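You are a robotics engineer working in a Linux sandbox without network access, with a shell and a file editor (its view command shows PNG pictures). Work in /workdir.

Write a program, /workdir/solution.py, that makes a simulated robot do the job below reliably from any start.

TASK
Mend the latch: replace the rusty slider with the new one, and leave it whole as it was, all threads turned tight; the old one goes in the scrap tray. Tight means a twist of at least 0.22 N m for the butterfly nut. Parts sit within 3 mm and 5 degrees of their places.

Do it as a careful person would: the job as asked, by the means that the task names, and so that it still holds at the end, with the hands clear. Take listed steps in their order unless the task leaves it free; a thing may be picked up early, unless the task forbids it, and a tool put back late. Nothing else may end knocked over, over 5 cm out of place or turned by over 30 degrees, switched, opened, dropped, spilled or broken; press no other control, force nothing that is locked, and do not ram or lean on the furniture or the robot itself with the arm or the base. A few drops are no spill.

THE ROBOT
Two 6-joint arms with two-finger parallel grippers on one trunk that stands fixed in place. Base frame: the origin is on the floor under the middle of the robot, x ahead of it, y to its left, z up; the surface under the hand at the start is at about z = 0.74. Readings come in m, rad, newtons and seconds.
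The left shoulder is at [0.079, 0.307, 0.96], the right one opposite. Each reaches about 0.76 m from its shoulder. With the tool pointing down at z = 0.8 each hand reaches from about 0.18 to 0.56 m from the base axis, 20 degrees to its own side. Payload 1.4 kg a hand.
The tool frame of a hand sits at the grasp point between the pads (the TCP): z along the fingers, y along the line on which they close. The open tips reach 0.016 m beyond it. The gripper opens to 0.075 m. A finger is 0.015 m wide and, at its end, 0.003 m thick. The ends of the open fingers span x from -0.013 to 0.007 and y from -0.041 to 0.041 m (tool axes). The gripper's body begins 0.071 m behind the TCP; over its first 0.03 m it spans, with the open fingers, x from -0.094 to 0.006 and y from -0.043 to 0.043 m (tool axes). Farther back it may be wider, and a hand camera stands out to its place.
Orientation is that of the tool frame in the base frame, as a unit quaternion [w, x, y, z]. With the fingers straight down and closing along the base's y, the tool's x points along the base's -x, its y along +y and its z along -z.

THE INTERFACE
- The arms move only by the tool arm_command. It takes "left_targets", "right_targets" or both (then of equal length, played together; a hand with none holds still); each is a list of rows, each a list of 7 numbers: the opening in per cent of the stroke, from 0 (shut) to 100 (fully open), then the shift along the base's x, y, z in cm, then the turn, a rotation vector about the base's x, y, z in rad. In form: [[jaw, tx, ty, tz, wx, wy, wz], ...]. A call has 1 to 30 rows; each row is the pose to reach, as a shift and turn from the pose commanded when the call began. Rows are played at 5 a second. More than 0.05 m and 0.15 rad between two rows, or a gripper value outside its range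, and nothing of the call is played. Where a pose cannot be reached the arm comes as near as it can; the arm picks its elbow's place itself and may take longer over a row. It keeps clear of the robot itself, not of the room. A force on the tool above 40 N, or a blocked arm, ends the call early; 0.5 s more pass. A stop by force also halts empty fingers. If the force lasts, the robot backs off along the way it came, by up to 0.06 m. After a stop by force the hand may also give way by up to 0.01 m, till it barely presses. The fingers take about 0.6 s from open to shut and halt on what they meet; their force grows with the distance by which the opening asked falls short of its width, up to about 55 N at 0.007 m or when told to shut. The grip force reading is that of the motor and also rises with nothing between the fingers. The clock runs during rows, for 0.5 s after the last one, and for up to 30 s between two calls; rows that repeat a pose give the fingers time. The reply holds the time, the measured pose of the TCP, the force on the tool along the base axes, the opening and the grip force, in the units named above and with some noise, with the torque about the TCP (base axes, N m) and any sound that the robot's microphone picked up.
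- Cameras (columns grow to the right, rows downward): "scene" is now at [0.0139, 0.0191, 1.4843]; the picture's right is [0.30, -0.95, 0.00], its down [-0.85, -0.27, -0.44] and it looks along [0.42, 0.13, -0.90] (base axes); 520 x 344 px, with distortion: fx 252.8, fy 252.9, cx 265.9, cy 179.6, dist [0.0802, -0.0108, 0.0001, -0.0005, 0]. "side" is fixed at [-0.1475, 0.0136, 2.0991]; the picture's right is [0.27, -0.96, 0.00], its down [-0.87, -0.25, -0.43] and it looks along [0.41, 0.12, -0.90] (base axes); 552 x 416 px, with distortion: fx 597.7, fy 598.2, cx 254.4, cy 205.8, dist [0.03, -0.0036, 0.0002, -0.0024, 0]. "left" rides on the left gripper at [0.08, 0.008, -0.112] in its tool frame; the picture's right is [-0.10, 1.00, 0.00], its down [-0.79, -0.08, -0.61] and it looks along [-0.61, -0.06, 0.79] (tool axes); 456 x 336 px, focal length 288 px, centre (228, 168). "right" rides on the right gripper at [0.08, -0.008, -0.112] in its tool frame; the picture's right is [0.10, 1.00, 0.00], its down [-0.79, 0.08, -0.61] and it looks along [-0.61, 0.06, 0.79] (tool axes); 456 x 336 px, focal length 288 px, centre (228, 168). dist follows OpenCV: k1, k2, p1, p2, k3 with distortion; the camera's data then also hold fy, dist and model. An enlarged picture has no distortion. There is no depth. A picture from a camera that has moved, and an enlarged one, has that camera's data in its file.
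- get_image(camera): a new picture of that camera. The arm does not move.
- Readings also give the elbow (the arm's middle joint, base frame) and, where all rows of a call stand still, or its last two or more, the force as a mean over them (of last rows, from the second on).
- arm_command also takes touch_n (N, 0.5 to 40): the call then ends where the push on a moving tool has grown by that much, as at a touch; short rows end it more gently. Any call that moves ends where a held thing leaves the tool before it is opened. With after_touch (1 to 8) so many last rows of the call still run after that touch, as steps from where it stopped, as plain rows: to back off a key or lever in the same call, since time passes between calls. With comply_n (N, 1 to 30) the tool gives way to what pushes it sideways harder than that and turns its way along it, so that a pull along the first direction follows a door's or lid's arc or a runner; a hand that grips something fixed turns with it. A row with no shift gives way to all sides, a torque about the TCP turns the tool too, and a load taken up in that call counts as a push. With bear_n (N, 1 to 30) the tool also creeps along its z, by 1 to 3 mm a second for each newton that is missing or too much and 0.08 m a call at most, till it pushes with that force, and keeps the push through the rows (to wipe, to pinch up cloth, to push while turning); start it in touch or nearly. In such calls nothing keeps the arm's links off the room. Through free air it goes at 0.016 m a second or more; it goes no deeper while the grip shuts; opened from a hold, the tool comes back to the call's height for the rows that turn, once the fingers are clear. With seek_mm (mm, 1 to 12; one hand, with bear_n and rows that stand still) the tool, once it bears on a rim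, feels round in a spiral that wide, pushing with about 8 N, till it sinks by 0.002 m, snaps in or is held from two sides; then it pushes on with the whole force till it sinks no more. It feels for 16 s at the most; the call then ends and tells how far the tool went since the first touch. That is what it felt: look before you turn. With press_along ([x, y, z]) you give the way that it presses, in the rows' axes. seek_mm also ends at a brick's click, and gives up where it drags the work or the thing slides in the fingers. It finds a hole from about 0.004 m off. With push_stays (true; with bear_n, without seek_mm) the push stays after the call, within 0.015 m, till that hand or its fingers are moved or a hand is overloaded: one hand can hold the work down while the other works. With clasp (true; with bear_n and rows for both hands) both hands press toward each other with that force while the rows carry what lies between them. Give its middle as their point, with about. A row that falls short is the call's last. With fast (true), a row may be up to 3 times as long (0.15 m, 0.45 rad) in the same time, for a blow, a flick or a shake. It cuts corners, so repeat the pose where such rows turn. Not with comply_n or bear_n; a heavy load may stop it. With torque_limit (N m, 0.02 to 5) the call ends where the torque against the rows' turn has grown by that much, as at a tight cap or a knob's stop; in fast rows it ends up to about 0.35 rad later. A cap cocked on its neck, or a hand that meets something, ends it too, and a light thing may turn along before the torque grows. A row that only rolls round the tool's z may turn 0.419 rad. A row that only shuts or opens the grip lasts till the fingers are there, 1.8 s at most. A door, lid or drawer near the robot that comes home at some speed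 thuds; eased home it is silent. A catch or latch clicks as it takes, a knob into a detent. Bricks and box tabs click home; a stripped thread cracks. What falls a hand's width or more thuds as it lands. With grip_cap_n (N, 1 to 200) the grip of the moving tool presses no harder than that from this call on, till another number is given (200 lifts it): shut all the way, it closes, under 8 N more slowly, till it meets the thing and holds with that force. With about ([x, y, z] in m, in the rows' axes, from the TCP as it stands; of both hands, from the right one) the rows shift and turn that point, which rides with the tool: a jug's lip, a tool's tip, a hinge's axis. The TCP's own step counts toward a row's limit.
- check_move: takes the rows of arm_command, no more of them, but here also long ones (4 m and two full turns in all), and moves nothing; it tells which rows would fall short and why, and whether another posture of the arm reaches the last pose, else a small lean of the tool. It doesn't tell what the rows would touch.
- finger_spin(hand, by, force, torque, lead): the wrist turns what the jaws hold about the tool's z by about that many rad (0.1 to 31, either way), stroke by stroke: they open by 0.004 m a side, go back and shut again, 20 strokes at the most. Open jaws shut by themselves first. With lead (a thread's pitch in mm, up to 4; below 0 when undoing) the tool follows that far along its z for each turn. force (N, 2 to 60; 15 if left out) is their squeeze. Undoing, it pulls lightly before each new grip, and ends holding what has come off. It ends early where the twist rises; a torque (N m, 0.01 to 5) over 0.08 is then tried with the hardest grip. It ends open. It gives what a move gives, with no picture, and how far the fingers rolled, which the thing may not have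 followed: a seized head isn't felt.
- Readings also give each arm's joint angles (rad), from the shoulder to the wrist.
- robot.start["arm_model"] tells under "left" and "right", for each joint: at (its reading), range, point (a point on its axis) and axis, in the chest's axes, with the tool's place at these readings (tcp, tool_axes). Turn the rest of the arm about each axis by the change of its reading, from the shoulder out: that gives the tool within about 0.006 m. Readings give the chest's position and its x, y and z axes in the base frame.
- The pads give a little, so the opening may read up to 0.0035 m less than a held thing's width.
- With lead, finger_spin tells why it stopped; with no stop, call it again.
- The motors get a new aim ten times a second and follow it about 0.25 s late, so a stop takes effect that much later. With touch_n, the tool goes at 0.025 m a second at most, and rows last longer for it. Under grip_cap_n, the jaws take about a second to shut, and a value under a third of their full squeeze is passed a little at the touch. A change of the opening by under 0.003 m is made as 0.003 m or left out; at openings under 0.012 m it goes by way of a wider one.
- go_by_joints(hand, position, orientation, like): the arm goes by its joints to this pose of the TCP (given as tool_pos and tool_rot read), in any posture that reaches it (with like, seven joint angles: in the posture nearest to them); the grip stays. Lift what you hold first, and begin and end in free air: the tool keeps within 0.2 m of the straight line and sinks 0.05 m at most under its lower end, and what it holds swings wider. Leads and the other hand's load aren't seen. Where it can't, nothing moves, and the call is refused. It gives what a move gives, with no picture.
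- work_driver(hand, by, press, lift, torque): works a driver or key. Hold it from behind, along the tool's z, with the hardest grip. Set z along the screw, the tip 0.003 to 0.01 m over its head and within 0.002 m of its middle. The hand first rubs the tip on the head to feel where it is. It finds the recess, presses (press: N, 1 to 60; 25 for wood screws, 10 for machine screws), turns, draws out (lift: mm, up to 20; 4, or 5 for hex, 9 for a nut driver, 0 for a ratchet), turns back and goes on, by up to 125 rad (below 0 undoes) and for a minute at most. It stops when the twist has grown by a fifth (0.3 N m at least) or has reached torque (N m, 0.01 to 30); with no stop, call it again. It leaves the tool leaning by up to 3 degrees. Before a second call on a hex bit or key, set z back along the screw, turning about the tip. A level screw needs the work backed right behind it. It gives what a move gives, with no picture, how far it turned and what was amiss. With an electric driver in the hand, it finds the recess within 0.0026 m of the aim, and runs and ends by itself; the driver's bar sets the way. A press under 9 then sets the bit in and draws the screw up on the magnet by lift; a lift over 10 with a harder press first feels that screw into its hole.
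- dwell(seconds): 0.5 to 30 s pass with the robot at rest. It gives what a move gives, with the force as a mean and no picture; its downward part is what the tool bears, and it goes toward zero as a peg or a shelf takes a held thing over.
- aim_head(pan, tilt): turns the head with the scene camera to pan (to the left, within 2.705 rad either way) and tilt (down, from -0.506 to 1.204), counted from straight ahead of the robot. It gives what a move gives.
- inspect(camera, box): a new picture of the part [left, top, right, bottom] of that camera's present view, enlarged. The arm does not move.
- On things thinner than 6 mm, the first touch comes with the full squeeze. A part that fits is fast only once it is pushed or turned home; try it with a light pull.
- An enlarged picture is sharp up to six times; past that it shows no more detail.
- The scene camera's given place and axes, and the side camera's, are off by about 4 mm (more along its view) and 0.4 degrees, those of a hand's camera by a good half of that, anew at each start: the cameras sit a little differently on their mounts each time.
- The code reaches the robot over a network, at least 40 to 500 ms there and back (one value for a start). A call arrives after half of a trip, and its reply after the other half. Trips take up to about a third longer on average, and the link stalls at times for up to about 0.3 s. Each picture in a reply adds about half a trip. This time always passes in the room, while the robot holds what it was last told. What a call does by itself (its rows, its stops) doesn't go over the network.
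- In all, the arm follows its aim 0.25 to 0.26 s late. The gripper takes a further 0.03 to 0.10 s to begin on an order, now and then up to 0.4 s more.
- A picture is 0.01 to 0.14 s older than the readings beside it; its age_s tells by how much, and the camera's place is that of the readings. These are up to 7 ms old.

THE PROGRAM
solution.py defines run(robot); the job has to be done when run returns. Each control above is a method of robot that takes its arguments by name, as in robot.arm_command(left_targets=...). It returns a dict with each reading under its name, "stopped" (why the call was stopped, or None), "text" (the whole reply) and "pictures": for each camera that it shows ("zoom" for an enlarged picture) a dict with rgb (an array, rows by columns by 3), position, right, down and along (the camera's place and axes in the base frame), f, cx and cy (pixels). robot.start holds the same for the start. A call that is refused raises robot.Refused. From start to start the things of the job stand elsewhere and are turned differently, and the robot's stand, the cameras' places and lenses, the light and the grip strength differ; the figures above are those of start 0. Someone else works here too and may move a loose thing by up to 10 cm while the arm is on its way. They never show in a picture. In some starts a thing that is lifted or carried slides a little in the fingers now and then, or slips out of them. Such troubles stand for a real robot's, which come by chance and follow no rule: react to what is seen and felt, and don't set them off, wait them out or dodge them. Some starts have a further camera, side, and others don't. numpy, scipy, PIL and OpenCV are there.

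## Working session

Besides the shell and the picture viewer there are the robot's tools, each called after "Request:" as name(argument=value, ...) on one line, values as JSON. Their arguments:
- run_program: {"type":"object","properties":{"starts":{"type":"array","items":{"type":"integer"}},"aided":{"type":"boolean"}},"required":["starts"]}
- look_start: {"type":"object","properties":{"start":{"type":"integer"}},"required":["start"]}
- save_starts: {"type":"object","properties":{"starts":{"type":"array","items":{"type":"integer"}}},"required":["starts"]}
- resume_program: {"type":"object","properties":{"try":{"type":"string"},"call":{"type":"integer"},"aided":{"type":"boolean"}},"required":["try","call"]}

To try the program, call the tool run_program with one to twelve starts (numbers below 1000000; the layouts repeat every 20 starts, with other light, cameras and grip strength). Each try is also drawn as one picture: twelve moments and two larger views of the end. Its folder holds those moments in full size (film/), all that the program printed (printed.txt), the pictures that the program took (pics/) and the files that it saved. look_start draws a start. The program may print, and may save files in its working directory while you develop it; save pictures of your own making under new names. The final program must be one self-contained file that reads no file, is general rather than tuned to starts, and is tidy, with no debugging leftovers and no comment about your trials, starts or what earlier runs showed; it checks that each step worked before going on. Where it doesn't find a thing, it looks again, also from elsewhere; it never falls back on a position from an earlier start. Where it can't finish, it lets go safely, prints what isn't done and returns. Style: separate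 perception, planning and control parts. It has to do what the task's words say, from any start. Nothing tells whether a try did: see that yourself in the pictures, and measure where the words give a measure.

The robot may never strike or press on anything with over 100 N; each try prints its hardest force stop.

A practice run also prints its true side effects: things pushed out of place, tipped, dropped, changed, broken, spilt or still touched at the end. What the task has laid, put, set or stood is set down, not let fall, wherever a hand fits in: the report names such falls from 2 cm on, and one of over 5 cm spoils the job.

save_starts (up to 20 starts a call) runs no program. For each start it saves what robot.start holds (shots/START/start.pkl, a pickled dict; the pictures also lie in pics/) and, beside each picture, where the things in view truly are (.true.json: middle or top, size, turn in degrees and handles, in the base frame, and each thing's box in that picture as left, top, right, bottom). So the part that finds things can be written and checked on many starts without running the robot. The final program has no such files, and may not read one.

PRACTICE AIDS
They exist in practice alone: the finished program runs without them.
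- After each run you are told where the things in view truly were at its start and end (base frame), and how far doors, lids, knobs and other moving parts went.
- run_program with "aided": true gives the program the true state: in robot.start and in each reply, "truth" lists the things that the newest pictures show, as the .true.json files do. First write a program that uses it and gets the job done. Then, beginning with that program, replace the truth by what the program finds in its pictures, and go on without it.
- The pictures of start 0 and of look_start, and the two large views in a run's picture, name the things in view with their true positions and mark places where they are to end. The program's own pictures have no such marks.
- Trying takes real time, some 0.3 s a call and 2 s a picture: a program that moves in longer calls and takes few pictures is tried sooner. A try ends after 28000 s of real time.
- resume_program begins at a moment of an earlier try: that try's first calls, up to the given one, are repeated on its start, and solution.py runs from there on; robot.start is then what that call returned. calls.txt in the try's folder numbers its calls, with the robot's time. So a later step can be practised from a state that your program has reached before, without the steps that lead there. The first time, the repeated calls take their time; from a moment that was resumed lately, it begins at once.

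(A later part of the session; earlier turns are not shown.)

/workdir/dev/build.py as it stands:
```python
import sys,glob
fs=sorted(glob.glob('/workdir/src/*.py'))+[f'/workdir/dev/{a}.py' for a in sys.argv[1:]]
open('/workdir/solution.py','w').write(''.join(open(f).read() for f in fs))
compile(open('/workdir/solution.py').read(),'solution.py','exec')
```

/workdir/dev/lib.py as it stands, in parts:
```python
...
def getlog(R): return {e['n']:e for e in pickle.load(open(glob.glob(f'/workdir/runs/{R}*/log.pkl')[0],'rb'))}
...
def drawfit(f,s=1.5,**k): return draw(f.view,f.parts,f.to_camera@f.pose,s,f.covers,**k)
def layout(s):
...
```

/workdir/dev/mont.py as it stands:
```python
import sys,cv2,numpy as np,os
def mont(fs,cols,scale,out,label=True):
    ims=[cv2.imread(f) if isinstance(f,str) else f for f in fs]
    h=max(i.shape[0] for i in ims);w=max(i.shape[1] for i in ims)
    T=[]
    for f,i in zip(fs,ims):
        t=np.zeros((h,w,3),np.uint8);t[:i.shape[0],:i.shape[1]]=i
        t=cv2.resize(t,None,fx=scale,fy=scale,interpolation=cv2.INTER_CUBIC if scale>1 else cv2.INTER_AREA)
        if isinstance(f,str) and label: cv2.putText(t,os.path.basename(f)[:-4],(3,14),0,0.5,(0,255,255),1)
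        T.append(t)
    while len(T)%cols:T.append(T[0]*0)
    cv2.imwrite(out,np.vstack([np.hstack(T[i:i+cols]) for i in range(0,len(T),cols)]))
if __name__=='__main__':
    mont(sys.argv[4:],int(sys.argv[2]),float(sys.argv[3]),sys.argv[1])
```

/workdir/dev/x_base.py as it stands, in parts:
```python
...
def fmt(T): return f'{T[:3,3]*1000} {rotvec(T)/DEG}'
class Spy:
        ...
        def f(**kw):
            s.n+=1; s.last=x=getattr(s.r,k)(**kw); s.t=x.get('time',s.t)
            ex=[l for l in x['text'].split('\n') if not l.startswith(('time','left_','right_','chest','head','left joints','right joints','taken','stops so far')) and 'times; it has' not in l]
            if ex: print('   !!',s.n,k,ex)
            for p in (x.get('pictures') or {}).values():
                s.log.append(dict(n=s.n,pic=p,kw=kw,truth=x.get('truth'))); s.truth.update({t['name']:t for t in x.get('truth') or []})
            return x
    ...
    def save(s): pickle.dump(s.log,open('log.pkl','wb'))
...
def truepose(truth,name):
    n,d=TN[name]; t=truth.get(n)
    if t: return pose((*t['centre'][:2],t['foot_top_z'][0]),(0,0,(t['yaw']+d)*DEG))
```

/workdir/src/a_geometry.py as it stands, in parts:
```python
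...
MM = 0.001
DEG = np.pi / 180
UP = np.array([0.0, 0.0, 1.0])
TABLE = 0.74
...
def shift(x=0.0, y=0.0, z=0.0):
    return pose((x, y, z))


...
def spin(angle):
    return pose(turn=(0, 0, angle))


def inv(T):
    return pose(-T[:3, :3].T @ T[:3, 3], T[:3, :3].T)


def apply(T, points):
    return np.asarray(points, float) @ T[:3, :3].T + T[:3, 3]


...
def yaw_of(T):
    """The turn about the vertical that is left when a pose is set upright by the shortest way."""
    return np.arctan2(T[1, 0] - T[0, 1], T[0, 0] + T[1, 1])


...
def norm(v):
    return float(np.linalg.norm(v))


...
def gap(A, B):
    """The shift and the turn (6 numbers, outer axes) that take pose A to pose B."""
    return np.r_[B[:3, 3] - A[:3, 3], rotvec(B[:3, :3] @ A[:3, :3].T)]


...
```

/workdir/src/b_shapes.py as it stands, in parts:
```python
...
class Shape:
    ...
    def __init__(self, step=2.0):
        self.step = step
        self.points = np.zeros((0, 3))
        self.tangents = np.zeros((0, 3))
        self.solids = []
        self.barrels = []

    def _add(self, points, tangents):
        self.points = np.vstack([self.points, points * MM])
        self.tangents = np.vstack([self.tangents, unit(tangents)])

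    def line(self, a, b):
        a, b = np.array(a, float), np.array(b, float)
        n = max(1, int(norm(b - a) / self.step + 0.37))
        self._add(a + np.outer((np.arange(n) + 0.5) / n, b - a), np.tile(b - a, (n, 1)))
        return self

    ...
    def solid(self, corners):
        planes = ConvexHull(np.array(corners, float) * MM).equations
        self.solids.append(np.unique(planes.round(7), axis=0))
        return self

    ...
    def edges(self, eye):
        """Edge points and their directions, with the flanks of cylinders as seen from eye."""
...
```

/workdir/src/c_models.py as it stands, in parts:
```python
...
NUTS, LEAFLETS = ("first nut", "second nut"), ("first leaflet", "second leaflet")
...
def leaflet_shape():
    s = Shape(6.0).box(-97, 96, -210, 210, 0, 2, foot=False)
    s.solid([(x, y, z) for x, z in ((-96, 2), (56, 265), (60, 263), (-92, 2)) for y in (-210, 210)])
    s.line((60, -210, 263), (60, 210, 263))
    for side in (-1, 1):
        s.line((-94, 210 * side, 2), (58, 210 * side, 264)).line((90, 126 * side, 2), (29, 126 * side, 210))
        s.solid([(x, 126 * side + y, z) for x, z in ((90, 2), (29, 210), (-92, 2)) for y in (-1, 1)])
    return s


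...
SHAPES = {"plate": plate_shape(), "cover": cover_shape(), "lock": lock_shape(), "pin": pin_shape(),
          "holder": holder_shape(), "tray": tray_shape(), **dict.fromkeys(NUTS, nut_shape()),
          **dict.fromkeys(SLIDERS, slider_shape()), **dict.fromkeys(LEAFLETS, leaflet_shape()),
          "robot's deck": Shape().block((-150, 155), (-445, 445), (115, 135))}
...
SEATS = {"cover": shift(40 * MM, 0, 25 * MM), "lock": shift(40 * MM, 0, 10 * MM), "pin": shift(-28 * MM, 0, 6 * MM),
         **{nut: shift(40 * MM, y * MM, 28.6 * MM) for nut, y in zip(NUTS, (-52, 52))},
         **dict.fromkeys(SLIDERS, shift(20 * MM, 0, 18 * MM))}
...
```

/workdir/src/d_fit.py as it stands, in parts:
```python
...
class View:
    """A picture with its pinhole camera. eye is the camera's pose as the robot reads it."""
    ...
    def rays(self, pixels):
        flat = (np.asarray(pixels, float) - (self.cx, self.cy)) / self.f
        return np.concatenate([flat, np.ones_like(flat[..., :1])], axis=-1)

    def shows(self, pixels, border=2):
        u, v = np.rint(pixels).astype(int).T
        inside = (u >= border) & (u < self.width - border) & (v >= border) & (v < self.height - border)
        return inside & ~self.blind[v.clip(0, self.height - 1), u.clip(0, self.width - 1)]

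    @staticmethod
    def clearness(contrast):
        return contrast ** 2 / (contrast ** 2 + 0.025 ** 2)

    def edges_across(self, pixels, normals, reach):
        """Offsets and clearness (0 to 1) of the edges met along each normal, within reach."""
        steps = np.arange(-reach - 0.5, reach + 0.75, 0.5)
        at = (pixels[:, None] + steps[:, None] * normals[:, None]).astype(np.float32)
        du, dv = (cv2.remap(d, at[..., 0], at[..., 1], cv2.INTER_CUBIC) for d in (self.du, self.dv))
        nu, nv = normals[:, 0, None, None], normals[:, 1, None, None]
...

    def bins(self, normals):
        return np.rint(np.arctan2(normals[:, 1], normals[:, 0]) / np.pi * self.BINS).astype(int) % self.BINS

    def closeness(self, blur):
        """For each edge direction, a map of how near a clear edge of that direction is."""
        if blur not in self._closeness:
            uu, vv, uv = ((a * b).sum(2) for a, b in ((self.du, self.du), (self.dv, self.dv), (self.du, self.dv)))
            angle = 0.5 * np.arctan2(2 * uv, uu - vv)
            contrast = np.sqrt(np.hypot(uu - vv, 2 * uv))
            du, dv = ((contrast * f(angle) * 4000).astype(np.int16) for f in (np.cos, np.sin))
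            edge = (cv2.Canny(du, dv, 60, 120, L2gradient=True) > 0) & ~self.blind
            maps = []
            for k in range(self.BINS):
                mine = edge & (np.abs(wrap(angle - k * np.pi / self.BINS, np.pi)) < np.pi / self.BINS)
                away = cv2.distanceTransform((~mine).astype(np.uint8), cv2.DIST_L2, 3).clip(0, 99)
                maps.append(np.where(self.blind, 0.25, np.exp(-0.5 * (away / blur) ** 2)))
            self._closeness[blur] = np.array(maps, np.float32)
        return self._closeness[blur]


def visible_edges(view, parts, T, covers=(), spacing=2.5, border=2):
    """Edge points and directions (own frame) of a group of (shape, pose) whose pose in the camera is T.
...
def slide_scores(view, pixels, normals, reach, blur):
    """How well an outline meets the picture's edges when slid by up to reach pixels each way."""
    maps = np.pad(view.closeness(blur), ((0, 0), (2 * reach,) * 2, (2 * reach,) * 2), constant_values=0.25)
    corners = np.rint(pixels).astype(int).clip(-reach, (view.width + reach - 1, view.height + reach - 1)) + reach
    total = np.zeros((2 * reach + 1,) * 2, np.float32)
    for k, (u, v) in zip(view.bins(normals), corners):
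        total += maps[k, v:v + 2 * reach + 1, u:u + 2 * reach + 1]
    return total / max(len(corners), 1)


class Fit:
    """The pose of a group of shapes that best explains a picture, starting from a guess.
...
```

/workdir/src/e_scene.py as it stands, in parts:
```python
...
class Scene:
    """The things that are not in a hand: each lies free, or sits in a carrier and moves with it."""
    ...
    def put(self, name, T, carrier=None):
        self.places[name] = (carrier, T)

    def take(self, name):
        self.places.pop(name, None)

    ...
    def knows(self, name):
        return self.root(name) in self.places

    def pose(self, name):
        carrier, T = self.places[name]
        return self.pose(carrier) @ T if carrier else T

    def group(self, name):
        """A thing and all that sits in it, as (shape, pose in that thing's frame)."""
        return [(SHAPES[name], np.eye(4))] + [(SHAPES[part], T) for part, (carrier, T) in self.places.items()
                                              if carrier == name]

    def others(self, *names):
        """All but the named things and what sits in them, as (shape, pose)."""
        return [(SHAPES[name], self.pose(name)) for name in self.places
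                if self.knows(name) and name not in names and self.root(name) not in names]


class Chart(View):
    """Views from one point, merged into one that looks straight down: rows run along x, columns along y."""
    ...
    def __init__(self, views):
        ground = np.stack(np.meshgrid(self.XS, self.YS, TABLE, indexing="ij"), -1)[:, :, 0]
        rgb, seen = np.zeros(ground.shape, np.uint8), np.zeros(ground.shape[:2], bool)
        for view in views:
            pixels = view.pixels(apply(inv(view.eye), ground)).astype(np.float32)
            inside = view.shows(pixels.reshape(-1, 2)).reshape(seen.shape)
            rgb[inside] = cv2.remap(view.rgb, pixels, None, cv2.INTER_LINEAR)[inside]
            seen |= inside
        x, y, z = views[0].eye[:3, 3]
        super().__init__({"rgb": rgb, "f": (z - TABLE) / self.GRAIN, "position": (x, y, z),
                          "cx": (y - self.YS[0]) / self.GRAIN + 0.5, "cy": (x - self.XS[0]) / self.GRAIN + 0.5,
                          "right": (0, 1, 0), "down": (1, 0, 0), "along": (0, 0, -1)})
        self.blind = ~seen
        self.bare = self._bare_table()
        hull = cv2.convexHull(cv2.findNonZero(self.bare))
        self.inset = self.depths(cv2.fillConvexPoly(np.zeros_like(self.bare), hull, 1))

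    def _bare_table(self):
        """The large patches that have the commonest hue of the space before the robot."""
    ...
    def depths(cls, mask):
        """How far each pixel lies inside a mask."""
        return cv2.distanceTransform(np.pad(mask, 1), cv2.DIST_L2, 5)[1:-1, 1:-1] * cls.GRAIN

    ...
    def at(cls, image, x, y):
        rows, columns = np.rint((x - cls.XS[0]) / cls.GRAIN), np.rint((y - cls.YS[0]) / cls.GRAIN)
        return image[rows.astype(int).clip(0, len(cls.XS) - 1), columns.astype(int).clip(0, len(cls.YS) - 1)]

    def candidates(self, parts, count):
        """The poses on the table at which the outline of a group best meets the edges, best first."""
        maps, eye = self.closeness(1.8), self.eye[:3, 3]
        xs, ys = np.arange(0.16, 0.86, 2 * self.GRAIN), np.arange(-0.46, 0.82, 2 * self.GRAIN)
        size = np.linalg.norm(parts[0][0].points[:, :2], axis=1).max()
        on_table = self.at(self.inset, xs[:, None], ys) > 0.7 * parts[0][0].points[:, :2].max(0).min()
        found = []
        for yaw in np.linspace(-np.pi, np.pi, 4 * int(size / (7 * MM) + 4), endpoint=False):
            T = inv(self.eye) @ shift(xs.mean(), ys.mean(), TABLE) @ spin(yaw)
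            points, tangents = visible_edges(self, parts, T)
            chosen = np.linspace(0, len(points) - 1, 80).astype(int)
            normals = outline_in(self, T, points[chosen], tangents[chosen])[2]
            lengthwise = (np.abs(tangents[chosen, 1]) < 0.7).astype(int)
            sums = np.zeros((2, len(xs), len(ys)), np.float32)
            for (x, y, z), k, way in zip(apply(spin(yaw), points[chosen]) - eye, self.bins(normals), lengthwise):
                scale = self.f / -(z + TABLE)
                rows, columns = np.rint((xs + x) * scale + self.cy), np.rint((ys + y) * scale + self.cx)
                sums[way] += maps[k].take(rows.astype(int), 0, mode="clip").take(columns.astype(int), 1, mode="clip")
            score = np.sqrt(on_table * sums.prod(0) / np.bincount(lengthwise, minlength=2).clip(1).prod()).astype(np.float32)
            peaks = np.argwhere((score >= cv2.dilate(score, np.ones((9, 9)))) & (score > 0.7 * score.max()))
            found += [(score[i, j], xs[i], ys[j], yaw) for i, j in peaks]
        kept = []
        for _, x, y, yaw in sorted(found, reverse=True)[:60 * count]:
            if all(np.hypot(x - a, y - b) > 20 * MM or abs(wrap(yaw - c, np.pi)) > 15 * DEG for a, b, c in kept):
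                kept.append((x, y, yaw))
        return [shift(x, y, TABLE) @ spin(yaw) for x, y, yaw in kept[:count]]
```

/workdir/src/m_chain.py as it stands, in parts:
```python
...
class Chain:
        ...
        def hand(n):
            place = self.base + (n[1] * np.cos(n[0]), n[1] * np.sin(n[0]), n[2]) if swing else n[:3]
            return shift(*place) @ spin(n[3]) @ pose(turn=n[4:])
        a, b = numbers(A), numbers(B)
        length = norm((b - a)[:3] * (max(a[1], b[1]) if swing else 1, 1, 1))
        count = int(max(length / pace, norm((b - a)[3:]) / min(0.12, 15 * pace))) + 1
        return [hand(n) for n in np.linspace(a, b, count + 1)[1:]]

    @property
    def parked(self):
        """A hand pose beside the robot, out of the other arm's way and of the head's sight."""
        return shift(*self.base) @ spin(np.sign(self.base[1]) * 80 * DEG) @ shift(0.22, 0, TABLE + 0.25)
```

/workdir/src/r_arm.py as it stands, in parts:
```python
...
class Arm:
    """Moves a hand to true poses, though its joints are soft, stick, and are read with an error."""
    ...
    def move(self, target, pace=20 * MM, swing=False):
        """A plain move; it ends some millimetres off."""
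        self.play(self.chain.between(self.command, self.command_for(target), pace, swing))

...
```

View /workdir/v/a.png

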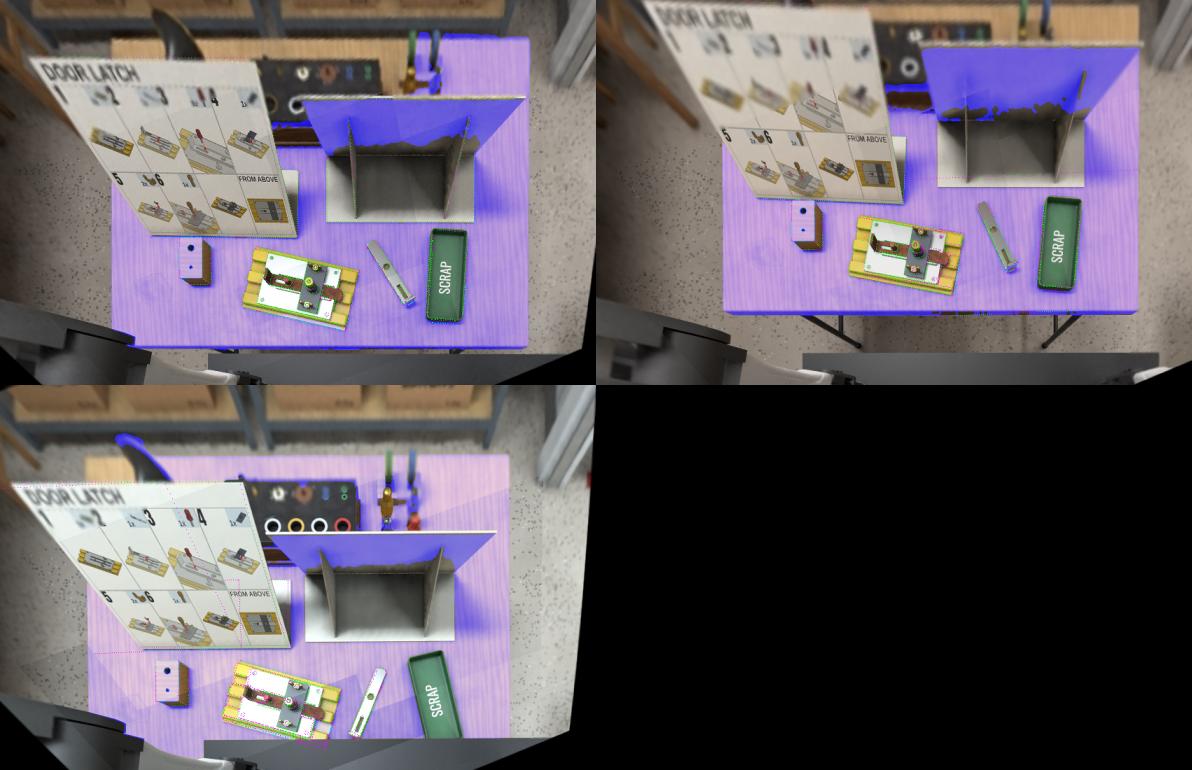

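```bash
cd /workdir/dev && python3 - <<'E'
p='/workdir/src/e_scene.py';s=open(p).read()
s=s.replace('''        self.blind = ~seen
        self.bare = self._bare_table()
        hull = cv2.convexHull(cv2.findNonZero(self.bare))
        self.inset = self.depths(cv2.fillConvexPoly(np.zeros_like(self.bare), hull, 1))
''','''        self.blind = ~seen | self.silhouette([(SHAPES["robot's deck"], inv(self.eye) @ shift(z=TABLE))])
        self.bare = self._bare_table()
        self.table = cv2.fillConvexPoly(np.zeros_like(self.bare), cv2.convexHull(cv2.findNonZero(self.bare)), 1)
''')
s=s.replace('''    def candidates(self, parts, count):
        """The poses on the table at which the outline of a group best meets the edges, best first."""
        maps, eye = self.closeness(1.8), self.eye[:3, 3]
''','''    def candidates(self, parts, known, count):
        """The poses on the table, beside the known things, at which a group's outline best meets the edges."""
        unknown = ~self.silhouette([(shape, inv(self.eye) @ T) for shape, T in known]) | self.blind
        maps, eye = self.closeness(1.8) * unknown, self.eye[:3, 3]
''').replace("self.at(self.inset, xs[:, None], ys) > 0.7","self.at(self.depths(self.table & unknown), xs[:, None], ys) > 0.5")
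s+='''

class Lookout:
    """Finds and measures things with a camera that overlooks the table."""

    POSTS = (("scene", 0.35, 1.05), ("side", None, None), ("scene", -0.05, 1.2), ("scene", 0.7, 0.9))
    CLEAR = 0.33  # the least quality of a fit to a thing that is really there

    def __init__(self, robot, scene):
        self.robot, self.scene = robot, scene
        self.posts = [post for post in self.POSTS if post[0] in robot.start["pictures"]]
        self.post = self.wide = self.chart = None

    def go_to(self, post):
        camera, pan, tilt = post
        if post != self.post and pan is not None:
            self.robot.aim_head(pan=pan, tilt=tilt)
        self.post, self.wide = post, View(self.robot.get_image(camera=camera)["pictures"][camera])

    def zoom(self, point, radius):
        wide, seen = self.wide, apply(inv(self.wide.eye), point)
        size = np.array([wide.width, wide.height])
        half = size * np.clip(radius * wide.f / seen[2] / wide.height, 1 / 12, 1 / 2)
        middle = cv2.projectPoints(seen[None], np.zeros(3), np.zeros(3), wide.lens, wide.dist)[0].ravel()
        middle = middle.clip(half, size - half)
        box = np.rint(np.r_[middle - half, middle + half]).astype(int).tolist()
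        return View(self.robot.inspect(camera=self.post[0], box=box)["pictures"]["zoom"])

    def confirm(self, name, guess):
        """Look closely for a thing near a guessed pose on the table, either way round; note it if it is there."""
        view = self.zoom(guess[:3, 3] + UP * SHAPES[name].points[:, 2].mean(), SHAPES[name].radius + 10 * MM)
        spread = [6 * MM, 6 * MM, 6 * MM, 0.5 * DEG, 0.5 * DEG, 2 * DEG]
        fit = max((Fit(view, view.eye, self.scene.group(name), guess @ spin(turn), spread, covers=self.scene.others(name))
                   for turn in (0, np.pi)), key=lambda f: f.quality)
        if fit.quality > self.CLEAR:
            eye, ray = view.eye[:3, 3], fit.pose[:3, 3] - view.eye[:3, 3]
            self.scene.put(name, shift(*(eye + ray * (TABLE - eye[2]) / ray[2])) @ spin(yaw_of(fit.pose)))
        return fit.quality > self.CLEAR

    def survey(self, names):
        """Find these things anew, from one post after another; returns those that were not found."""
        for name in names:
            self.scene.take(name)
        for post in self.posts:
            self.go_to(post)
            chart = Chart([self.wide] + [self.zoom((x, y, TABLE), 0.2) for x in (0.58, 0.32) for y in (-0.18, 0.58, 0.2)])
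            if post == self.posts[0]:
                self.chart = chart
            names = [name for name in names if not any(
                self.confirm(name, guess) for guess in chart.candidates(self.scene.group(name), self.scene.others(name), 4))]
            if not names:
                break
        return names
'''
s=s.replace('''        size = np.linalg.norm(parts[0][0].points[:, :2], axis=1).max()
''','').replace("4 * int(size / (7 * MM) + 4)","4 * int(parts[0][0].radius / (7 * MM) + 4)")
open(p,'w').write(s)
p='/workdir/src/b_shapes.py';s=open(p).read()
s=s.replace('''        self.solids = []
''','''        self.corners = []
        self.solids = []
''').replace('''        planes = ConvexHull(np.array(corners, float) * MM).equations
        self.solids.append(np.unique(planes.round(7), axis=0))
''','''        self.corners.append(np.array(corners, float) * MM)
        self.solids.append(np.unique(ConvexHull(self.corners[-1]).equations.round(7), axis=0))
''').replace('''    def _add(self''','''    @property
    def radius(self):
        return np.linalg.norm(self.points[:, :2], axis=1).max()

    def _add(self''')
open(p,'w').write(s)
p='/workdir/src/d_fit.py';s=open(p).read()
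s=s.replace('''    @staticmethod
    def clearness''','''    def silhouette(self, parts, margin=3):
        """The pixels on or near any of the (shape, pose in the camera)."""
        mask = np.zeros((self.height, self.width), np.uint8)
        for shape, T in parts:
            for corners in shape.corners:
                pixels = self.pixels(apply(T, corners)).clip(-9999, 9999)
                cv2.fillConvexPoly(mask, cv2.convexHull(np.rint(pixels).astype(np.int32)), 1)
        return cv2.dilate(mask, np.ones((2 * margin + 1,) * 2)) > 0

    @staticmethod
    def clearness''').replace("np.where(self.blind, 0.25,","np.where(self.blind, 0.4,")
open(p,'w').write(s)
E
cat > x10.py <<'E'
_c=Lookout.confirm
_F=Fit.__init__
QS=[]
def _f(s,*a,**k): _F(s,*a,**k); QS.append(round(s.quality,2))
Fit.__init__=_f
def confirm(s,n,g):
    QS.clear(); r=_c(s,n,g); T=truepose(s.robot.truth,n)
    print(s.robot.n,n,QS,(gap(T,s.scene.pose(n))[[0,1,5]]/(MM,MM,DEG) if T is not None else fmt(s.scene.pose(n))) if r else 'NO '+fmt(g)); return r
Lookout.confirm=confirm
def run(robot):
    robot=Spy(robot); A=[Arm(robot,s) for s in('left','right')]
    for a in A: a.move(a.chain.parked,.035,True)
    sc=Scene(); lo=Lookout(robot,sc)
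    try: print(lo.survey(['plate','holder','tray','new slider',*LEAFLETS]))
    finally: robot.save()
E
python3 build.py x_base x10
```

```text
(no output)
```

Request:
run_program(starts=[22,25,28,30,33,34], aided=true)

```text
start 22: the program ran to its end; ended at 23 s after 17 calls; force stops 0; side effects: none; picture: runs/019_start22/film.png
truly, at the start (base frame, m): latch plate middle [0.393, 0.186, 0.759], turned -82.0 degrees; slider middle [0.422, -0.077, 0.757], turned -165.0 degrees; latch cover middle [0.399, 0.146, 0.775], turned -82.0 degrees; stop pin middle [0.389, 0.213, 0.765], turned -82.0 degrees; butterfly nut middle [0.347, 0.138, 0.78], turned -82.0 degrees; butterfly nut middle [0.45, 0.154, 0.78], turned -82.0 degrees; cylinder lock middle [0.399, 0.146, 0.776], turned -82.0 degrees; rusty slider middle [0.396, 0.166, 0.775], turned -82.0 degrees; scrap top [0.367, -0.245, 0.744], turned -88.0 degrees; scrap tray middle [0.367, -0.245, 0.752], turned -88.0 degrees; lock holder middle [0.44, 0.43, 0.76], turned -90.0 degrees; latch leaflet middle [0.636, 0.298, 0.873], turned -90.0 degrees; radio leaflet middle [0.659, -0.14, 0.873], turned 90.0 degrees
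truly, at the end (base frame, m): latch plate middle [0.393, 0.186, 0.759], turned -82.0 degrees; slider middle [0.422, -0.077, 0.757], turned -165.0 degrees; latch cover middle [0.399, 0.146, 0.775], turned -82.0 degrees; stop pin middle [0.389, 0.213, 0.765], turned -82.0 degrees; butterfly nut middle [0.347, 0.138, 0.78], turned -82.0 degrees; butterfly nut middle [0.45, 0.154, 0.78], turned -82.0 degrees; cylinder lock middle [0.399, 0.146, 0.776], turned -82.0 degrees; rusty slider middle [0.396, 0.166, 0.775], turned -82.0 degrees; scrap top [0.367, -0.245, 0.744], turned -88.0 degrees; lock holder middle [0.44, 0.43, 0.76], turned -90.0 degrees
11 plate [0.66, 0.44] [-3.6 -3.6  0.7]
12 holder [0.72, 0.62] [-4.5 -4.6  0.3]
13 tray [0.6, 0.6] [-2.2  2.7  0.6]
14 new slider [0.59, 0.42] [-2.4  0.2 -0.1]
15 first leaflet [0.79, 0.32] [-7.8 -2.   0. ]
16 second leaflet [0.31, 0.21] NO [300. 536. 740.] [0.  0.  2.4]
17 second leaflet [0.38, 0.26] [-355.4  611.4 -179.8]
[]

start 25: the program ran to its end; ended at 26 s after 17 calls; force stops 0; side effects: none; picture: runs/019_start25/film.png
truly, at the start (base frame, m): latch plate middle [0.306, 0.298, 0.759], turned -92.0 degrees; slider middle [0.33, 0.038, 0.757], turned -49.0 degrees; latch cover middle [0.305, 0.258, 0.775], turned -92.0 degrees; stop pin middle [0.307, 0.326, 0.765], turned -92.0 degrees; butterfly nut middle [0.253, 0.26, 0.78], turned -92.0 degrees; butterfly nut middle [0.356, 0.256, 0.78], turned -92.0 degrees; cylinder lock middle [0.305, 0.258, 0.776], turned -92.0 degrees; rusty slider middle [0.305, 0.278, 0.775], turned -92.0 degrees; scrap top [0.32, -0.142, 0.744], turned -100.0 degrees; scrap tray middle [0.32, -0.142, 0.752], turned -100.0 degrees; lock holder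 middle [0.39, 0.53, 0.76], turned -90.0 degrees; radio leaflet middle [0.609, -0.04, 0.873], turned 90.0 degrees; latch leaflet middle [0.573, 0.448, 0.873], turned -94.0 degrees
truly, at the end (base frame, m): latch plate middle [0.306, 0.298, 0.759], turned -92.0 degrees; slider middle [0.33, 0.038, 0.757], turned -49.0 degrees; latch cover middle [0.305, 0.258, 0.775], turned -92.0 degrees; stop pin middle [0.307, 0.326, 0.765], turned -92.0 degrees; butterfly nut middle [0.253, 0.26, 0.78], turned -92.0 degrees; butterfly nut middle [0.356, 0.256, 0.78], turned -92.0 degrees; cylinder lock middle [0.305, 0.258, 0.776], turned -92.0 degrees; rusty slider middle [0.305, 0.278, 0.775], turned -92.0 degrees; scrap top [0.32, -0.142, 0.744], turned -100.0 degrees; lock holder middle [0.39, 0.53, 0.76], turned -90.0 degrees
12 plate [0.59, 0.42] [-2.6  1.2 -0.2]
13 holder [0.74, 0.64] [-1.7  1.7 -0.3]
14 tray [0.69, 0.69] [  -5.5   -1.1 -179.6]
15 new slider [0.62, 0.41] [-2.2 -0.2 -0.3]
16 first leaflet [0.82, 0.32] [-0.4 -0.4 -0.5]
17 second leaflet [0.47, 0.29] [ 192.   -37.  -179.7]
[]

start 28: the program ran to its end; ended at 20 s after 16 calls; force stops 0; side effects: none; picture: runs/019_start28/film.png
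truly, at the start (base frame, m): latch plate middle [0.466, 0.187, 0.759], turned -76.0 degrees; slider middle [0.469, -0.071, 0.757], turned -166.0 degrees; latch cover middle [0.475, 0.148, 0.775], turned -76.0 degrees; stop pin middle [0.459, 0.214, 0.765], turned -76.0 degrees; butterfly nut middle [0.425, 0.135, 0.78], turned -76.0 degrees; butterfly nut middle [0.526, 0.16, 0.78], turned -76.0 degrees; cylinder lock middle [0.475, 0.148, 0.776], turned -76.0 degrees; rusty slider middle [0.471, 0.167, 0.775], turned -76.0 degrees; scrap top [0.469, -0.212, 0.744], turned -86.0 degrees; scrap tray middle [0.469, -0.212, 0.752], turned -86.0 degrees; lock holder middle [0.54, 0.48, 0.76], turned -90.0 degrees; latch leaflet middle [0.725, 0.365, 0.873], turned -92.0 degrees
truly, at the end (base frame, m): latch plate middle [0.466, 0.187, 0.759], turned -76.0 degrees; slider middle [0.469, -0.071, 0.757], turned -166.0 degrees; latch cover middle [0.475, 0.148, 0.775], turned -76.0 degrees; stop pin middle [0.459, 0.214, 0.765], turned -76.0 degrees; butterfly nut middle [0.425, 0.135, 0.78], turned -76.0 degrees; butterfly nut middle [0.526, 0.16, 0.78], turned -76.0 degrees; cylinder lock middle [0.475, 0.148, 0.776], turned -76.0 degrees; rusty slider middle [0.471, 0.167, 0.775], turned -76.0 degrees; scrap top [0.469, -0.212, 0.744], turned -86.0 degrees
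11 plate [0.66, 0.43] [ 4.6  1.8 -0.2]
12 holder [0.77, 0.67] [ 6.4  2.4 -0.2]
13 tray [0.63, 0.63] [   4.8    2.6 -179.8]
14 new slider [0.57, 0.38] [4.4 2.1 0.3]
15 first leaflet [0.86, 0.24] [8.3 0.4 0.1]
16 second leaflet [0.8, 0.49] [763.9 -88.1 740. ] [  0.    0.  179.5]
[]

start 30: the program ran to its end; ended at 22 s after 17 calls; force stops 0; side effects: none; picture: runs/019_start30/film.png
truly, at the start (base frame, m): latch plate middle [0.286, 0.288, 0.759], turned -106.0 degrees; slider middle [0.288, 0.045, 0.757], turned -22.0 degrees; latch cover middle [0.275, 0.249, 0.775], turned -106.0 degrees; stop pin middle [0.293, 0.315, 0.765], turned -106.0 degrees; butterfly nut middle [0.225, 0.263, 0.78], turned -106.0 degrees; butterfly nut middle [0.325, 0.235, 0.78], turned -106.0 degrees; cylinder lock middle [0.275, 0.249, 0.776], turned -106.0 degrees; rusty slider middle [0.28, 0.268, 0.775], turned -106.0 degrees; scrap top [0.295, -0.141, 0.744], turned -77.0 degrees; scrap tray middle [0.295, -0.141, 0.752], turned -77.0 degrees; lock holder middle [0.34, 0.58, 0.76], turned -90.0 degrees; latch leaflet middle [0.541, 0.47, 0.873], turned -90.0 degrees; radio leaflet middle [0.559, 0.01, 0.873], turned 90.0 degrees
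truly, at the end (base frame, m): latch plate middle [0.286, 0.288, 0.759], turned -106.0 degrees; slider middle [0.288, 0.045, 0.757], turned -22.0 degrees; latch cover middle [0.275, 0.249, 0.775], turned -106.0 degrees; stop pin middle [0.293, 0.315, 0.765], turned -106.0 degrees; butterfly nut middle [0.225, 0.263, 0.78], turned -106.0 degrees; butterfly nut middle [0.325, 0.235, 0.78], turned -106.0 degrees; cylinder lock middle [0.275, 0.249, 0.776], turned -106.0 degrees; rusty slider middle [0.28, 0.268, 0.775], turned -106.0 degrees; scrap top [0.295, -0.141, 0.744], turned -77.0 degrees; lock holder middle [0.34, 0.58, 0.76], turned -90.0 degrees
12 plate [0.59, 0.41] [-2.7  6.6  0.9]
13 holder [0.73, 0.65] [-3.3 10.4  0.3]
14 tray [0.73, 0.73] [   1.9    2.6 -179.6]
15 new slider [0.72, 0.53] [-0.7  4.9  0.1]
16 first leaflet [0.83, 0.32] [0.9 9.1 0.2]
17 second leaflet [0.36, 0.38] [202.7  11.7   0.5]
[]

start 33: the program ran to its end; ended at 23 s after 17 calls; force stops 0; side effects: none; picture: runs/019_start33/film.png
truly, at the start (base frame, m): latch plate middle [0.354, 0.337, 0.759], turned -95.0 degrees; slider middle [0.361, 0.096, 0.757], turned 18.0 degrees; latch cover middle [0.351, 0.297, 0.775], turned -95.0 degrees; stop pin middle [0.356, 0.365, 0.765], turned -95.0 degrees; butterfly nut middle [0.299, 0.302, 0.78], turned -95.0 degrees; butterfly nut middle [0.402, 0.293, 0.78], turned -95.0 degrees; cylinder lock middle [0.351, 0.297, 0.776], turned -95.0 degrees; rusty slider middle [0.352, 0.317, 0.775], turned -95.0 degrees; scrap top [0.409, -0.117, 0.744], turned -72.0 degrees; scrap tray middle [0.409, -0.117, 0.752], turned -72.0 degrees; lock holder middle [0.44, 0.58, 0.76], turned -90.0 degrees; latch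 leaflet middle [0.623, 0.521, 0.873], turned -94.0 degrees; radio leaflet middle [0.659, 0.01, 0.873], turned 90.0 degrees
truly, at the end (base frame, m): latch plate middle [0.354, 0.337, 0.759], turned -95.0 degrees; slider middle [0.361, 0.096, 0.757], turned 18.0 degrees; latch cover middle [0.351, 0.297, 0.775], turned -95.0 degrees; stop pin middle [0.356, 0.365, 0.765], turned -95.0 degrees; butterfly nut middle [0.299, 0.302, 0.78], turned -95.0 degrees; butterfly nut middle [0.402, 0.293, 0.78], turned -95.0 degrees; cylinder lock middle [0.351, 0.297, 0.776], turned -95.0 degrees; rusty slider middle [0.352, 0.317, 0.775], turned -95.0 degrees; scrap top [0.409, -0.117, 0.744], turned -72.0 degrees; lock holder middle [0.44, 0.58, 0.76], turned -90.0 degrees
12 plate [0.61, 0.43] [-0.5  6.1 -0. ]
13 holder [0.75, 0.65] [ 2.4  8.3 -0.3]
14 tray [0.7, 0.7] [-2.6  3.4 -0.5]
15 new slider [0.79, 0.58] [-1.5  4.6 -0.1]
16 first leaflet [0.82, 0.34] [ 4.6  5.  -0.5]
17 second leaflet [0.67, 0.43] [ -0.2 -74.5 179.7]
[]

start 34: the program ran to its end; ended at 23 s after 17 calls; force stops 0; side effects: none; picture: runs/019_start34/film.png
truly, at the start (base frame, m): latch plate middle [0.317, 0.307, 0.759], turned -108.0 degrees; slider middle [0.325, 0.075, 0.757], turned 6.0 degrees; latch cover middle [0.305, 0.269, 0.775], turned -108.0 degrees; stop pin middle [0.326, 0.333, 0.765], turned -108.0 degrees; butterfly nut middle [0.255, 0.285, 0.78], turned -108.0 degrees; butterfly nut middle [0.354, 0.252, 0.78], turned -108.0 degrees; cylinder lock middle [0.305, 0.269, 0.776], turned -108.0 degrees; rusty slider middle [0.311, 0.288, 0.775], turned -108.0 degrees; scrap top [0.359, -0.141, 0.744], turned -120.0 degrees; scrap tray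 middle [0.359, -0.141, 0.752], turned -120.0 degrees; lock holder middle [0.39, 0.53, 0.76], turned -90.0 degrees; latch leaflet middle [0.575, 0.419, 0.873], turned -90.0 degrees; radio leaflet middle [0.609, -0.04, 0.873], turned 90.0 degrees
truly, at the end (base frame, m): latch plate middle [0.317, 0.307, 0.759], turned -108.0 degrees; slider middle [0.325, 0.075, 0.757], turned 6.0 degrees; latch cover middle [0.305, 0.269, 0.775], turned -108.0 degrees; stop pin middle [0.326, 0.333, 0.765], turned -108.0 degrees; butterfly nut middle [0.255, 0.285, 0.78], turned -108.0 degrees; butterfly nut middle [0.354, 0.252, 0.78], turned -108.0 degrees; cylinder lock middle [0.305, 0.269, 0.776], turned -108.0 degrees; rusty slider middle [0.311, 0.288, 0.775], turned -108.0 degrees; scrap top [0.359, -0.141, 0.744], turned -120.0 degrees; lock holder middle [0.39, 0.53, 0.76], turned -90.0 degrees
12 plate [0.6, 0.42] [-0.2 -0.9 -0. ]
13 holder [0.74, 0.64] [-1.5 -1.4  0.2]
14 tray [0.78, 0.78] [   1.1    0.1 -179.6]
15 new slider [0.8, 0.59] [0.2 0.1 0. ]
16 first leaflet [0.8, 0.31] [-3.6 -0.   0.5]
17 second leaflet [0.79, 0.82] [   3.4   -0.7 -179.8]
[]
```

```bash
cd /workdir/dev && cat > t.py <<'E'
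from lib import *
ims=[]
for R in (22,25,30,34):
    L=getlog(f'019_start{R}'); P=layout(R)
    ch=Chart([View(e['pic']) for e in list(L.values())[:7]])
    sc=Scene(); n='second leaflet'
    f=Fit(ch,ch.eye,sc.group(n),P[n],[.006]*3+[.01,.01,.03]); print(f.quality,gap(P[n],f.pose)*1000)
    im=drawfit(f,2,gamma=.6); c=(ch.pixels(apply(inv(ch.eye),P[n][:3,3]+(0,0,.13)))*2).astype(int)
    ims.append(im[c[1]-230:c[1]+230,c[0]-350:c[0]+350][::-1,::-1])
mont(ims,2,1,'/workdir/v/a.png')
E
python3 t.py
```

```text
0.7004261142897784 [ 1.6  1.5 -6.3 -4.2  8.9 -0.2]
0.7899902320423298 [-4.  -0.4  3.3 -6.8 16.8 -6.7]
0.8075367728712253 [-2.4  6.7  8.  -6.5  9.1  1.1]
0.7978336221104425 [ 1.   1.5  0.6 -8.6  9.9 -2.8]
```

View /workdir/v/a.png

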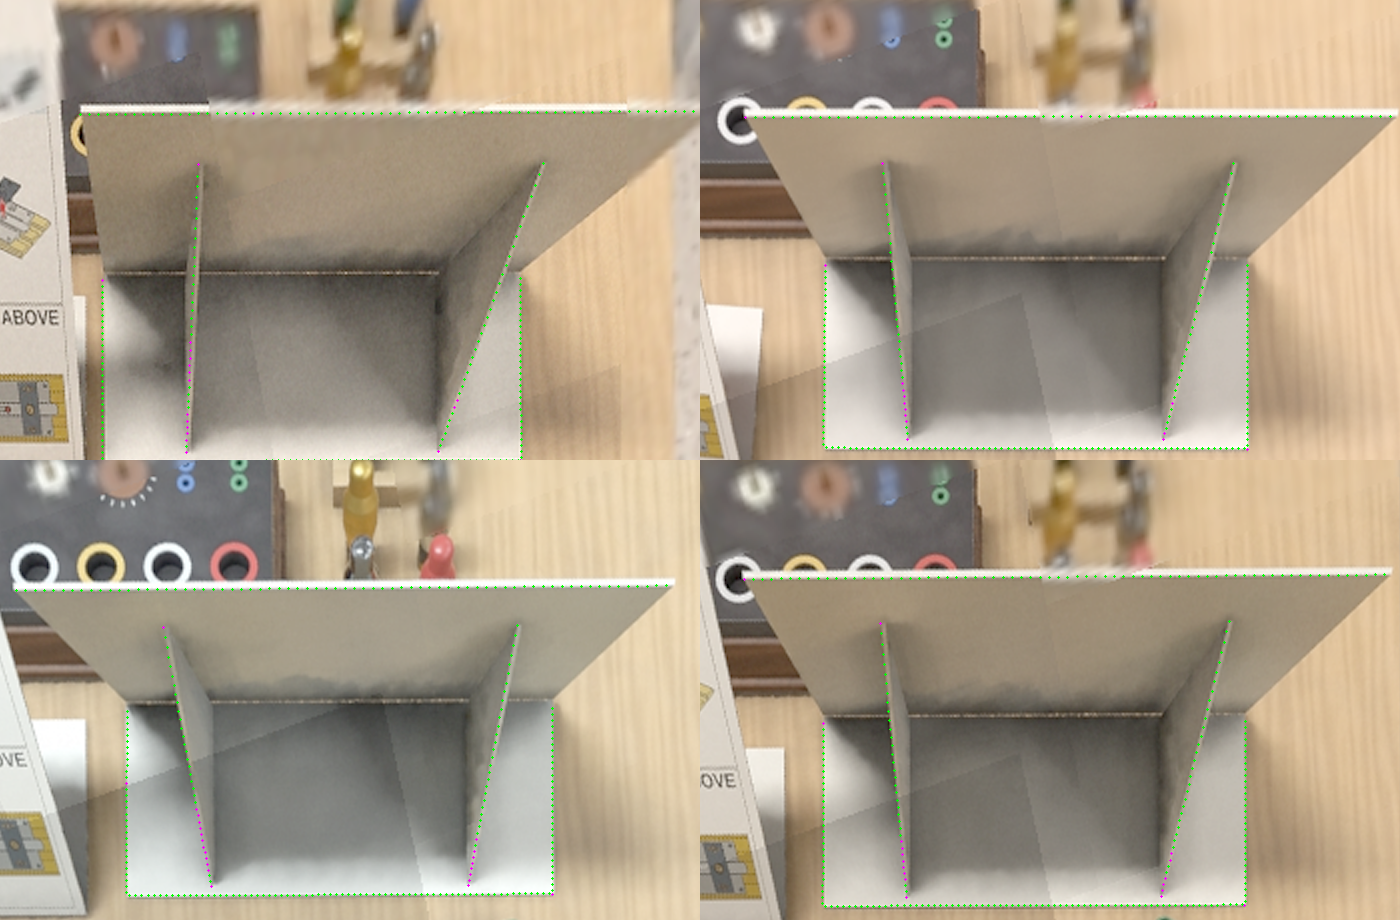

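```bash
cd /workdir/dev && python3 - <<'E'
p='/workdir/src/e_scene.py';s=open(p).read()
a=s.index('    def candidates');b=s.index('        kept = []')
s=s[:a]+'''    def _scores(self, maps, parts, xs, ys, yaw):
        """How well both the lengthwise and the crosswise edges of a group are met, at each place."""
        points, tangents = visible_edges(self, parts, inv(self.eye) @ shift(xs.mean(), ys.mean(), TABLE) @ spin(yaw))
        met = ([], [])
        for i in np.linspace(0, len(points) - 1, 80).astype(int):
            x, y, z = apply(spin(yaw), points[i]) + UP * TABLE - self.eye[:3, 3]
            down, right = (xs[:, None] + x) / -z, (ys + y) / -z
            dx, dy, dz = apply(spin(yaw), tangents[i])
            if abs(dz) > 0.1:
                dx, dy = np.float32(dx + down * dz), np.float32(dy + right * dz)
            rows = np.rint(down * self.f + self.cy).astype(int).clip(0, self.height - 1)
            columns = np.rint(right * self.f + self.cx).astype(int).clip(0, self.width - 1)
            met[int(abs(tangents[i, 1]) < 0.7)].append(maps.take((self.bins(-dx, dy) * self.height + rows) * self.width + columns))
        return np.sqrt(np.mean(met[0], axis=0) * np.mean(met[1], axis=0))

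    def candidates(self, parts, known, count):
        """The poses on the table, beside the known things, at which a group's outline best meets the edges."""
        shape = parts[0][0]
        step = max(4 * MM, shape.radius / 30)
        xs, ys = np.arange(0.16, 0.86, step), np.arange(-0.46, 0.82, step)
        unknown = ~self.silhouette([(other, inv(self.eye) @ T) for other, T in known]) | self.blind
        maps = self.closeness(0.45 * step / self.GRAIN) * unknown
        possible = self.at(self.depths(self.table & unknown), xs[:, None], ys) > 0.5 * shape.points[:, :2].max(0).min()
        found = []
        for yaw in np.linspace(-np.pi, np.pi, 4 * int(0.57 * shape.radius / step + 4), endpoint=False):
            score = self._scores(maps, parts, xs, ys, yaw) * possible
            peaks = np.argwhere((score >= cv2.dilate(score, np.ones((9, 9)))) & (score > 0.7 * score.max()))
            found += [(score[i, j], xs[i], ys[j], yaw) for i, j in peaks]
'''+s[b:]
s=s.replace("CLEAR = 0.33","CLEAR = 0.4")
open(p,'w').write(s)
p='/workdir/src/d_fit.py';s=open(p).read()
s=s.replace('''    def bins(self, normals):
        return np.rint(np.arctan2(normals[:, 1], normals[:, 0]) / np.pi * self.BINS).astype(int) % self.BINS
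''','''    def bins(self, normal_u, normal_v):
        return np.rint(np.arctan2(normal_v, normal_u) * (self.BINS / np.pi)).astype(int) % self.BINS
''').replace("view.bins(normals)","view.bins(*normals.T)")
open(p,'w').write(s)
p='/workdir/src/c_models.py';s=open(p).read()
s=s.replace("s.line((60, -210, 263), (60, 210, 263))","s.line((60, -210, 263), (60, 210, 263)).line((-91.5, -210, 2.2), (-91.5, 210, 2.2))")
s=s.replace("s.line((-94, 210 * side, 2), (58, 210 * side, 264)).line((90, 126 * side, 2), (29, 126 * side, 210))","""s.line((-96, 210 * side, 2), (56, 210 * side, 265)).line((-92, 210 * side, 2), (60, 210 * side, 263))
        s.line((90, 126 * side, 2), (29, 126 * side, 210))""")
open(p,'w').write(s)
E
cat >> lib.py <<'E'
class Fake:
    "serves the head pictures of a logged survey"
    def __init__(s,R,first=0):
        s.L=[e for e in getlog(R).values() if e['kw'].get('camera')=='scene' and e['n']>=first]; s.start={'pictures':{'scene':0}}; s.n=0
        k=[i for i,e in enumerate(s.L) if 'box' not in e['kw']]+[len(s.L)]; s.L=s.L[k[0]:k[1]]
    def aim_head(s,**k): pass
    def get_image(s,camera): return {'pictures':{'scene':s.L[0]['pic']}}
    def inspect(s,camera,box):
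        e=min(s.L[1:],key=lambda e:np.abs(np.array(e['kw']['box'])-box).sum()); b=e['kw']['box']
        if np.abs(np.array(b)-box).max()<.15*(b[3]-b[1]): return {'pictures':{'zoom':e['pic']}}
        w=View(s.L[0]['pic']); k=w.width/(box[2]-box[0]); p=dict(e['pic']); p.update(f=w.f*k,cx=(w.cx-box[0])*k,cy=(w.cy-box[1])*k)
        g=np.stack(np.meshgrid(np.arange(w.width),np.arange(w.height)),-1); r=View(p).rays(g); im=np.zeros((w.height,w.width,3),'u1')
        for v in sorted((View(e['pic']) for e in s.L),key=lambda v:v.f):
            px=v.pixels(r).astype('f4'); m=v.shows(px.reshape(-1,2)).reshape(im.shape[:2]); im[m]=cv2.remap(v.rgb,px,None,cv2.INTER_CUBIC)[m]
        p['rgb']=im; return {'pictures':{'zoom':p}}
E
cat > t.py <<'E'
from lib import *
_F=Fit.__init__
def _f(s,*a,**k): _F(s,*a,**k); print('%.2f'%s.quality,end=' ')
Fit.__init__=_f
for R in (22,25,28,30,33,34):
    P=layout(R); sc=Scene(); lo=Lookout(Fake(f'019_start{R}'),sc); t=time.time()
    print(R,lo.survey(['plate','holder','tray','new slider',*LEAFLETS]),'%.0fs'%(time.time()-t))
    print([np.round(gap(P[n],sc.pose(n))[[0,1,5]]/(MM,MM,DEG)).astype(int).tolist() for n in P if sc.knows(n)])
E
python3 t.py
```

```text
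0.66 0.44 0.72 0.62 0.60 0.60 0.43 0.40 0.67 0.54 0.80 0.23 22 [] 14s
[[-4, -4, 1], [-5, -5, 0], [126, 271, -105], [-2, 3, 1], [20, -435, -180], [-31, 436, -180]]
0.59 0.42 0.74 0.64 0.69 0.69 0.62 0.41 0.77 0.27 0.71 0.48 25 [] 12s
[[-3, 1, 0], [-2, 2, 0], [-2, 0, 0], [-6, -1, 0], [-4, 1, 0], [-1, -1, 0]]
0.66 0.43 0.77 0.67 0.64 0.64 0.57 0.38 0.68 0.33 0.80 0.25 28 [] 12s
[[5, 2, 0], [6, 2, 0], [4, 2, 0], [5, 3, 0], [40, -453, -178], [-29, 457, 178]]
0.59 0.41 0.73 0.65 0.73 0.73 0.72 0.53 0.70 0.25 0.71 0.36 30 [] 13s
[[-3, 7, 1], [-3, 10, 0], [-1, 5, 0], [2, 3, -180], [1, 8, 0], [5, 7, 0]]
0.61 0.42 0.75 0.65 0.70 0.70 0.79 0.58 0.74 0.27 0.71 0.50 33 [] 12s
[[0, 6, 0], [2, 8, 0], [-2, 5, 0], [-3, 3, 180], [5, 5, 0], [0, 3, -1]]
0.60 0.42 0.74 0.64 0.78 0.78 0.80 0.59 0.69 0.50 0.80 0.25 34 [] 12s
[[0, -1, 0], [-1, -1, 0], [0, 0, 0], [1, 0, -180], [36, -458, 180], [-38, 459, -180]]
```

```bash
cd /workdir/dev && cat > t.py <<'E'
from lib import *
ims=[]
for R in (22,25,28,30,33,34):
    P=layout(R); L=list(getlog(f'019_start{R}').values())
    out=[]
    for e,n,T in ((L[10],'new slider',P['new slider']),(L[7],'rusty slider',P['plate']@SEATS['rusty slider'])):
        v=View(e['pic']); f=Fit(v,v.eye,[(SHAPES[n],np.eye(4))],T,[.006]*3+[.01,.01,.03])
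        for y in (10,40):
            px=v.pixels(apply(inv(v.eye)@f.pose,np.array([(x,y*s,6) for x in range(-90,95,10) for s in(-1,1)])*MM)).astype(int)
            c=np.median(v.rgb[px[:,1].clip(0,v.height-1),px[:,0].clip(0,v.width-1)],0); out.append(f'{c} {np.log(c[0]/c[1]):.2f}')
        if n=='new slider': ims.append(drawfit(f,1))
    print(R,out[:3])
mont(ims,3,.8,'/workdir/v/a.png')
E
python3 t.py
```

```text
22 ['[176.  169.5 163.5] 0.04', '[192.5 150.  105. ] 0.25', '[129.  83.  59.] 0.44']
25 ['[254.5 254.  248.5] 0.00', '[195.  155.5 114.5] 0.23', '[130.  84.  64.] 0.44']
28 ['[165.5 176.5 186. ] -0.06', '[193. 166. 130.] 0.15', '[134.5  97.5  79. ] 0.32']
30 ['[254. 255. 255.] -0.00', '[181.5 158.  121.5] 0.14', '[128.   91.5  76. ] 0.34']
33 ['[245.  248.5 251. ] -0.01', '[163. 137. 107.] 0.17', '[103.5  72.5  58. ] 0.36']
34 ['[248.  248.  247.5] 0.00', '[170.  137.   97.5] 0.22', '[116.5  74.   54. ] 0.45']
```

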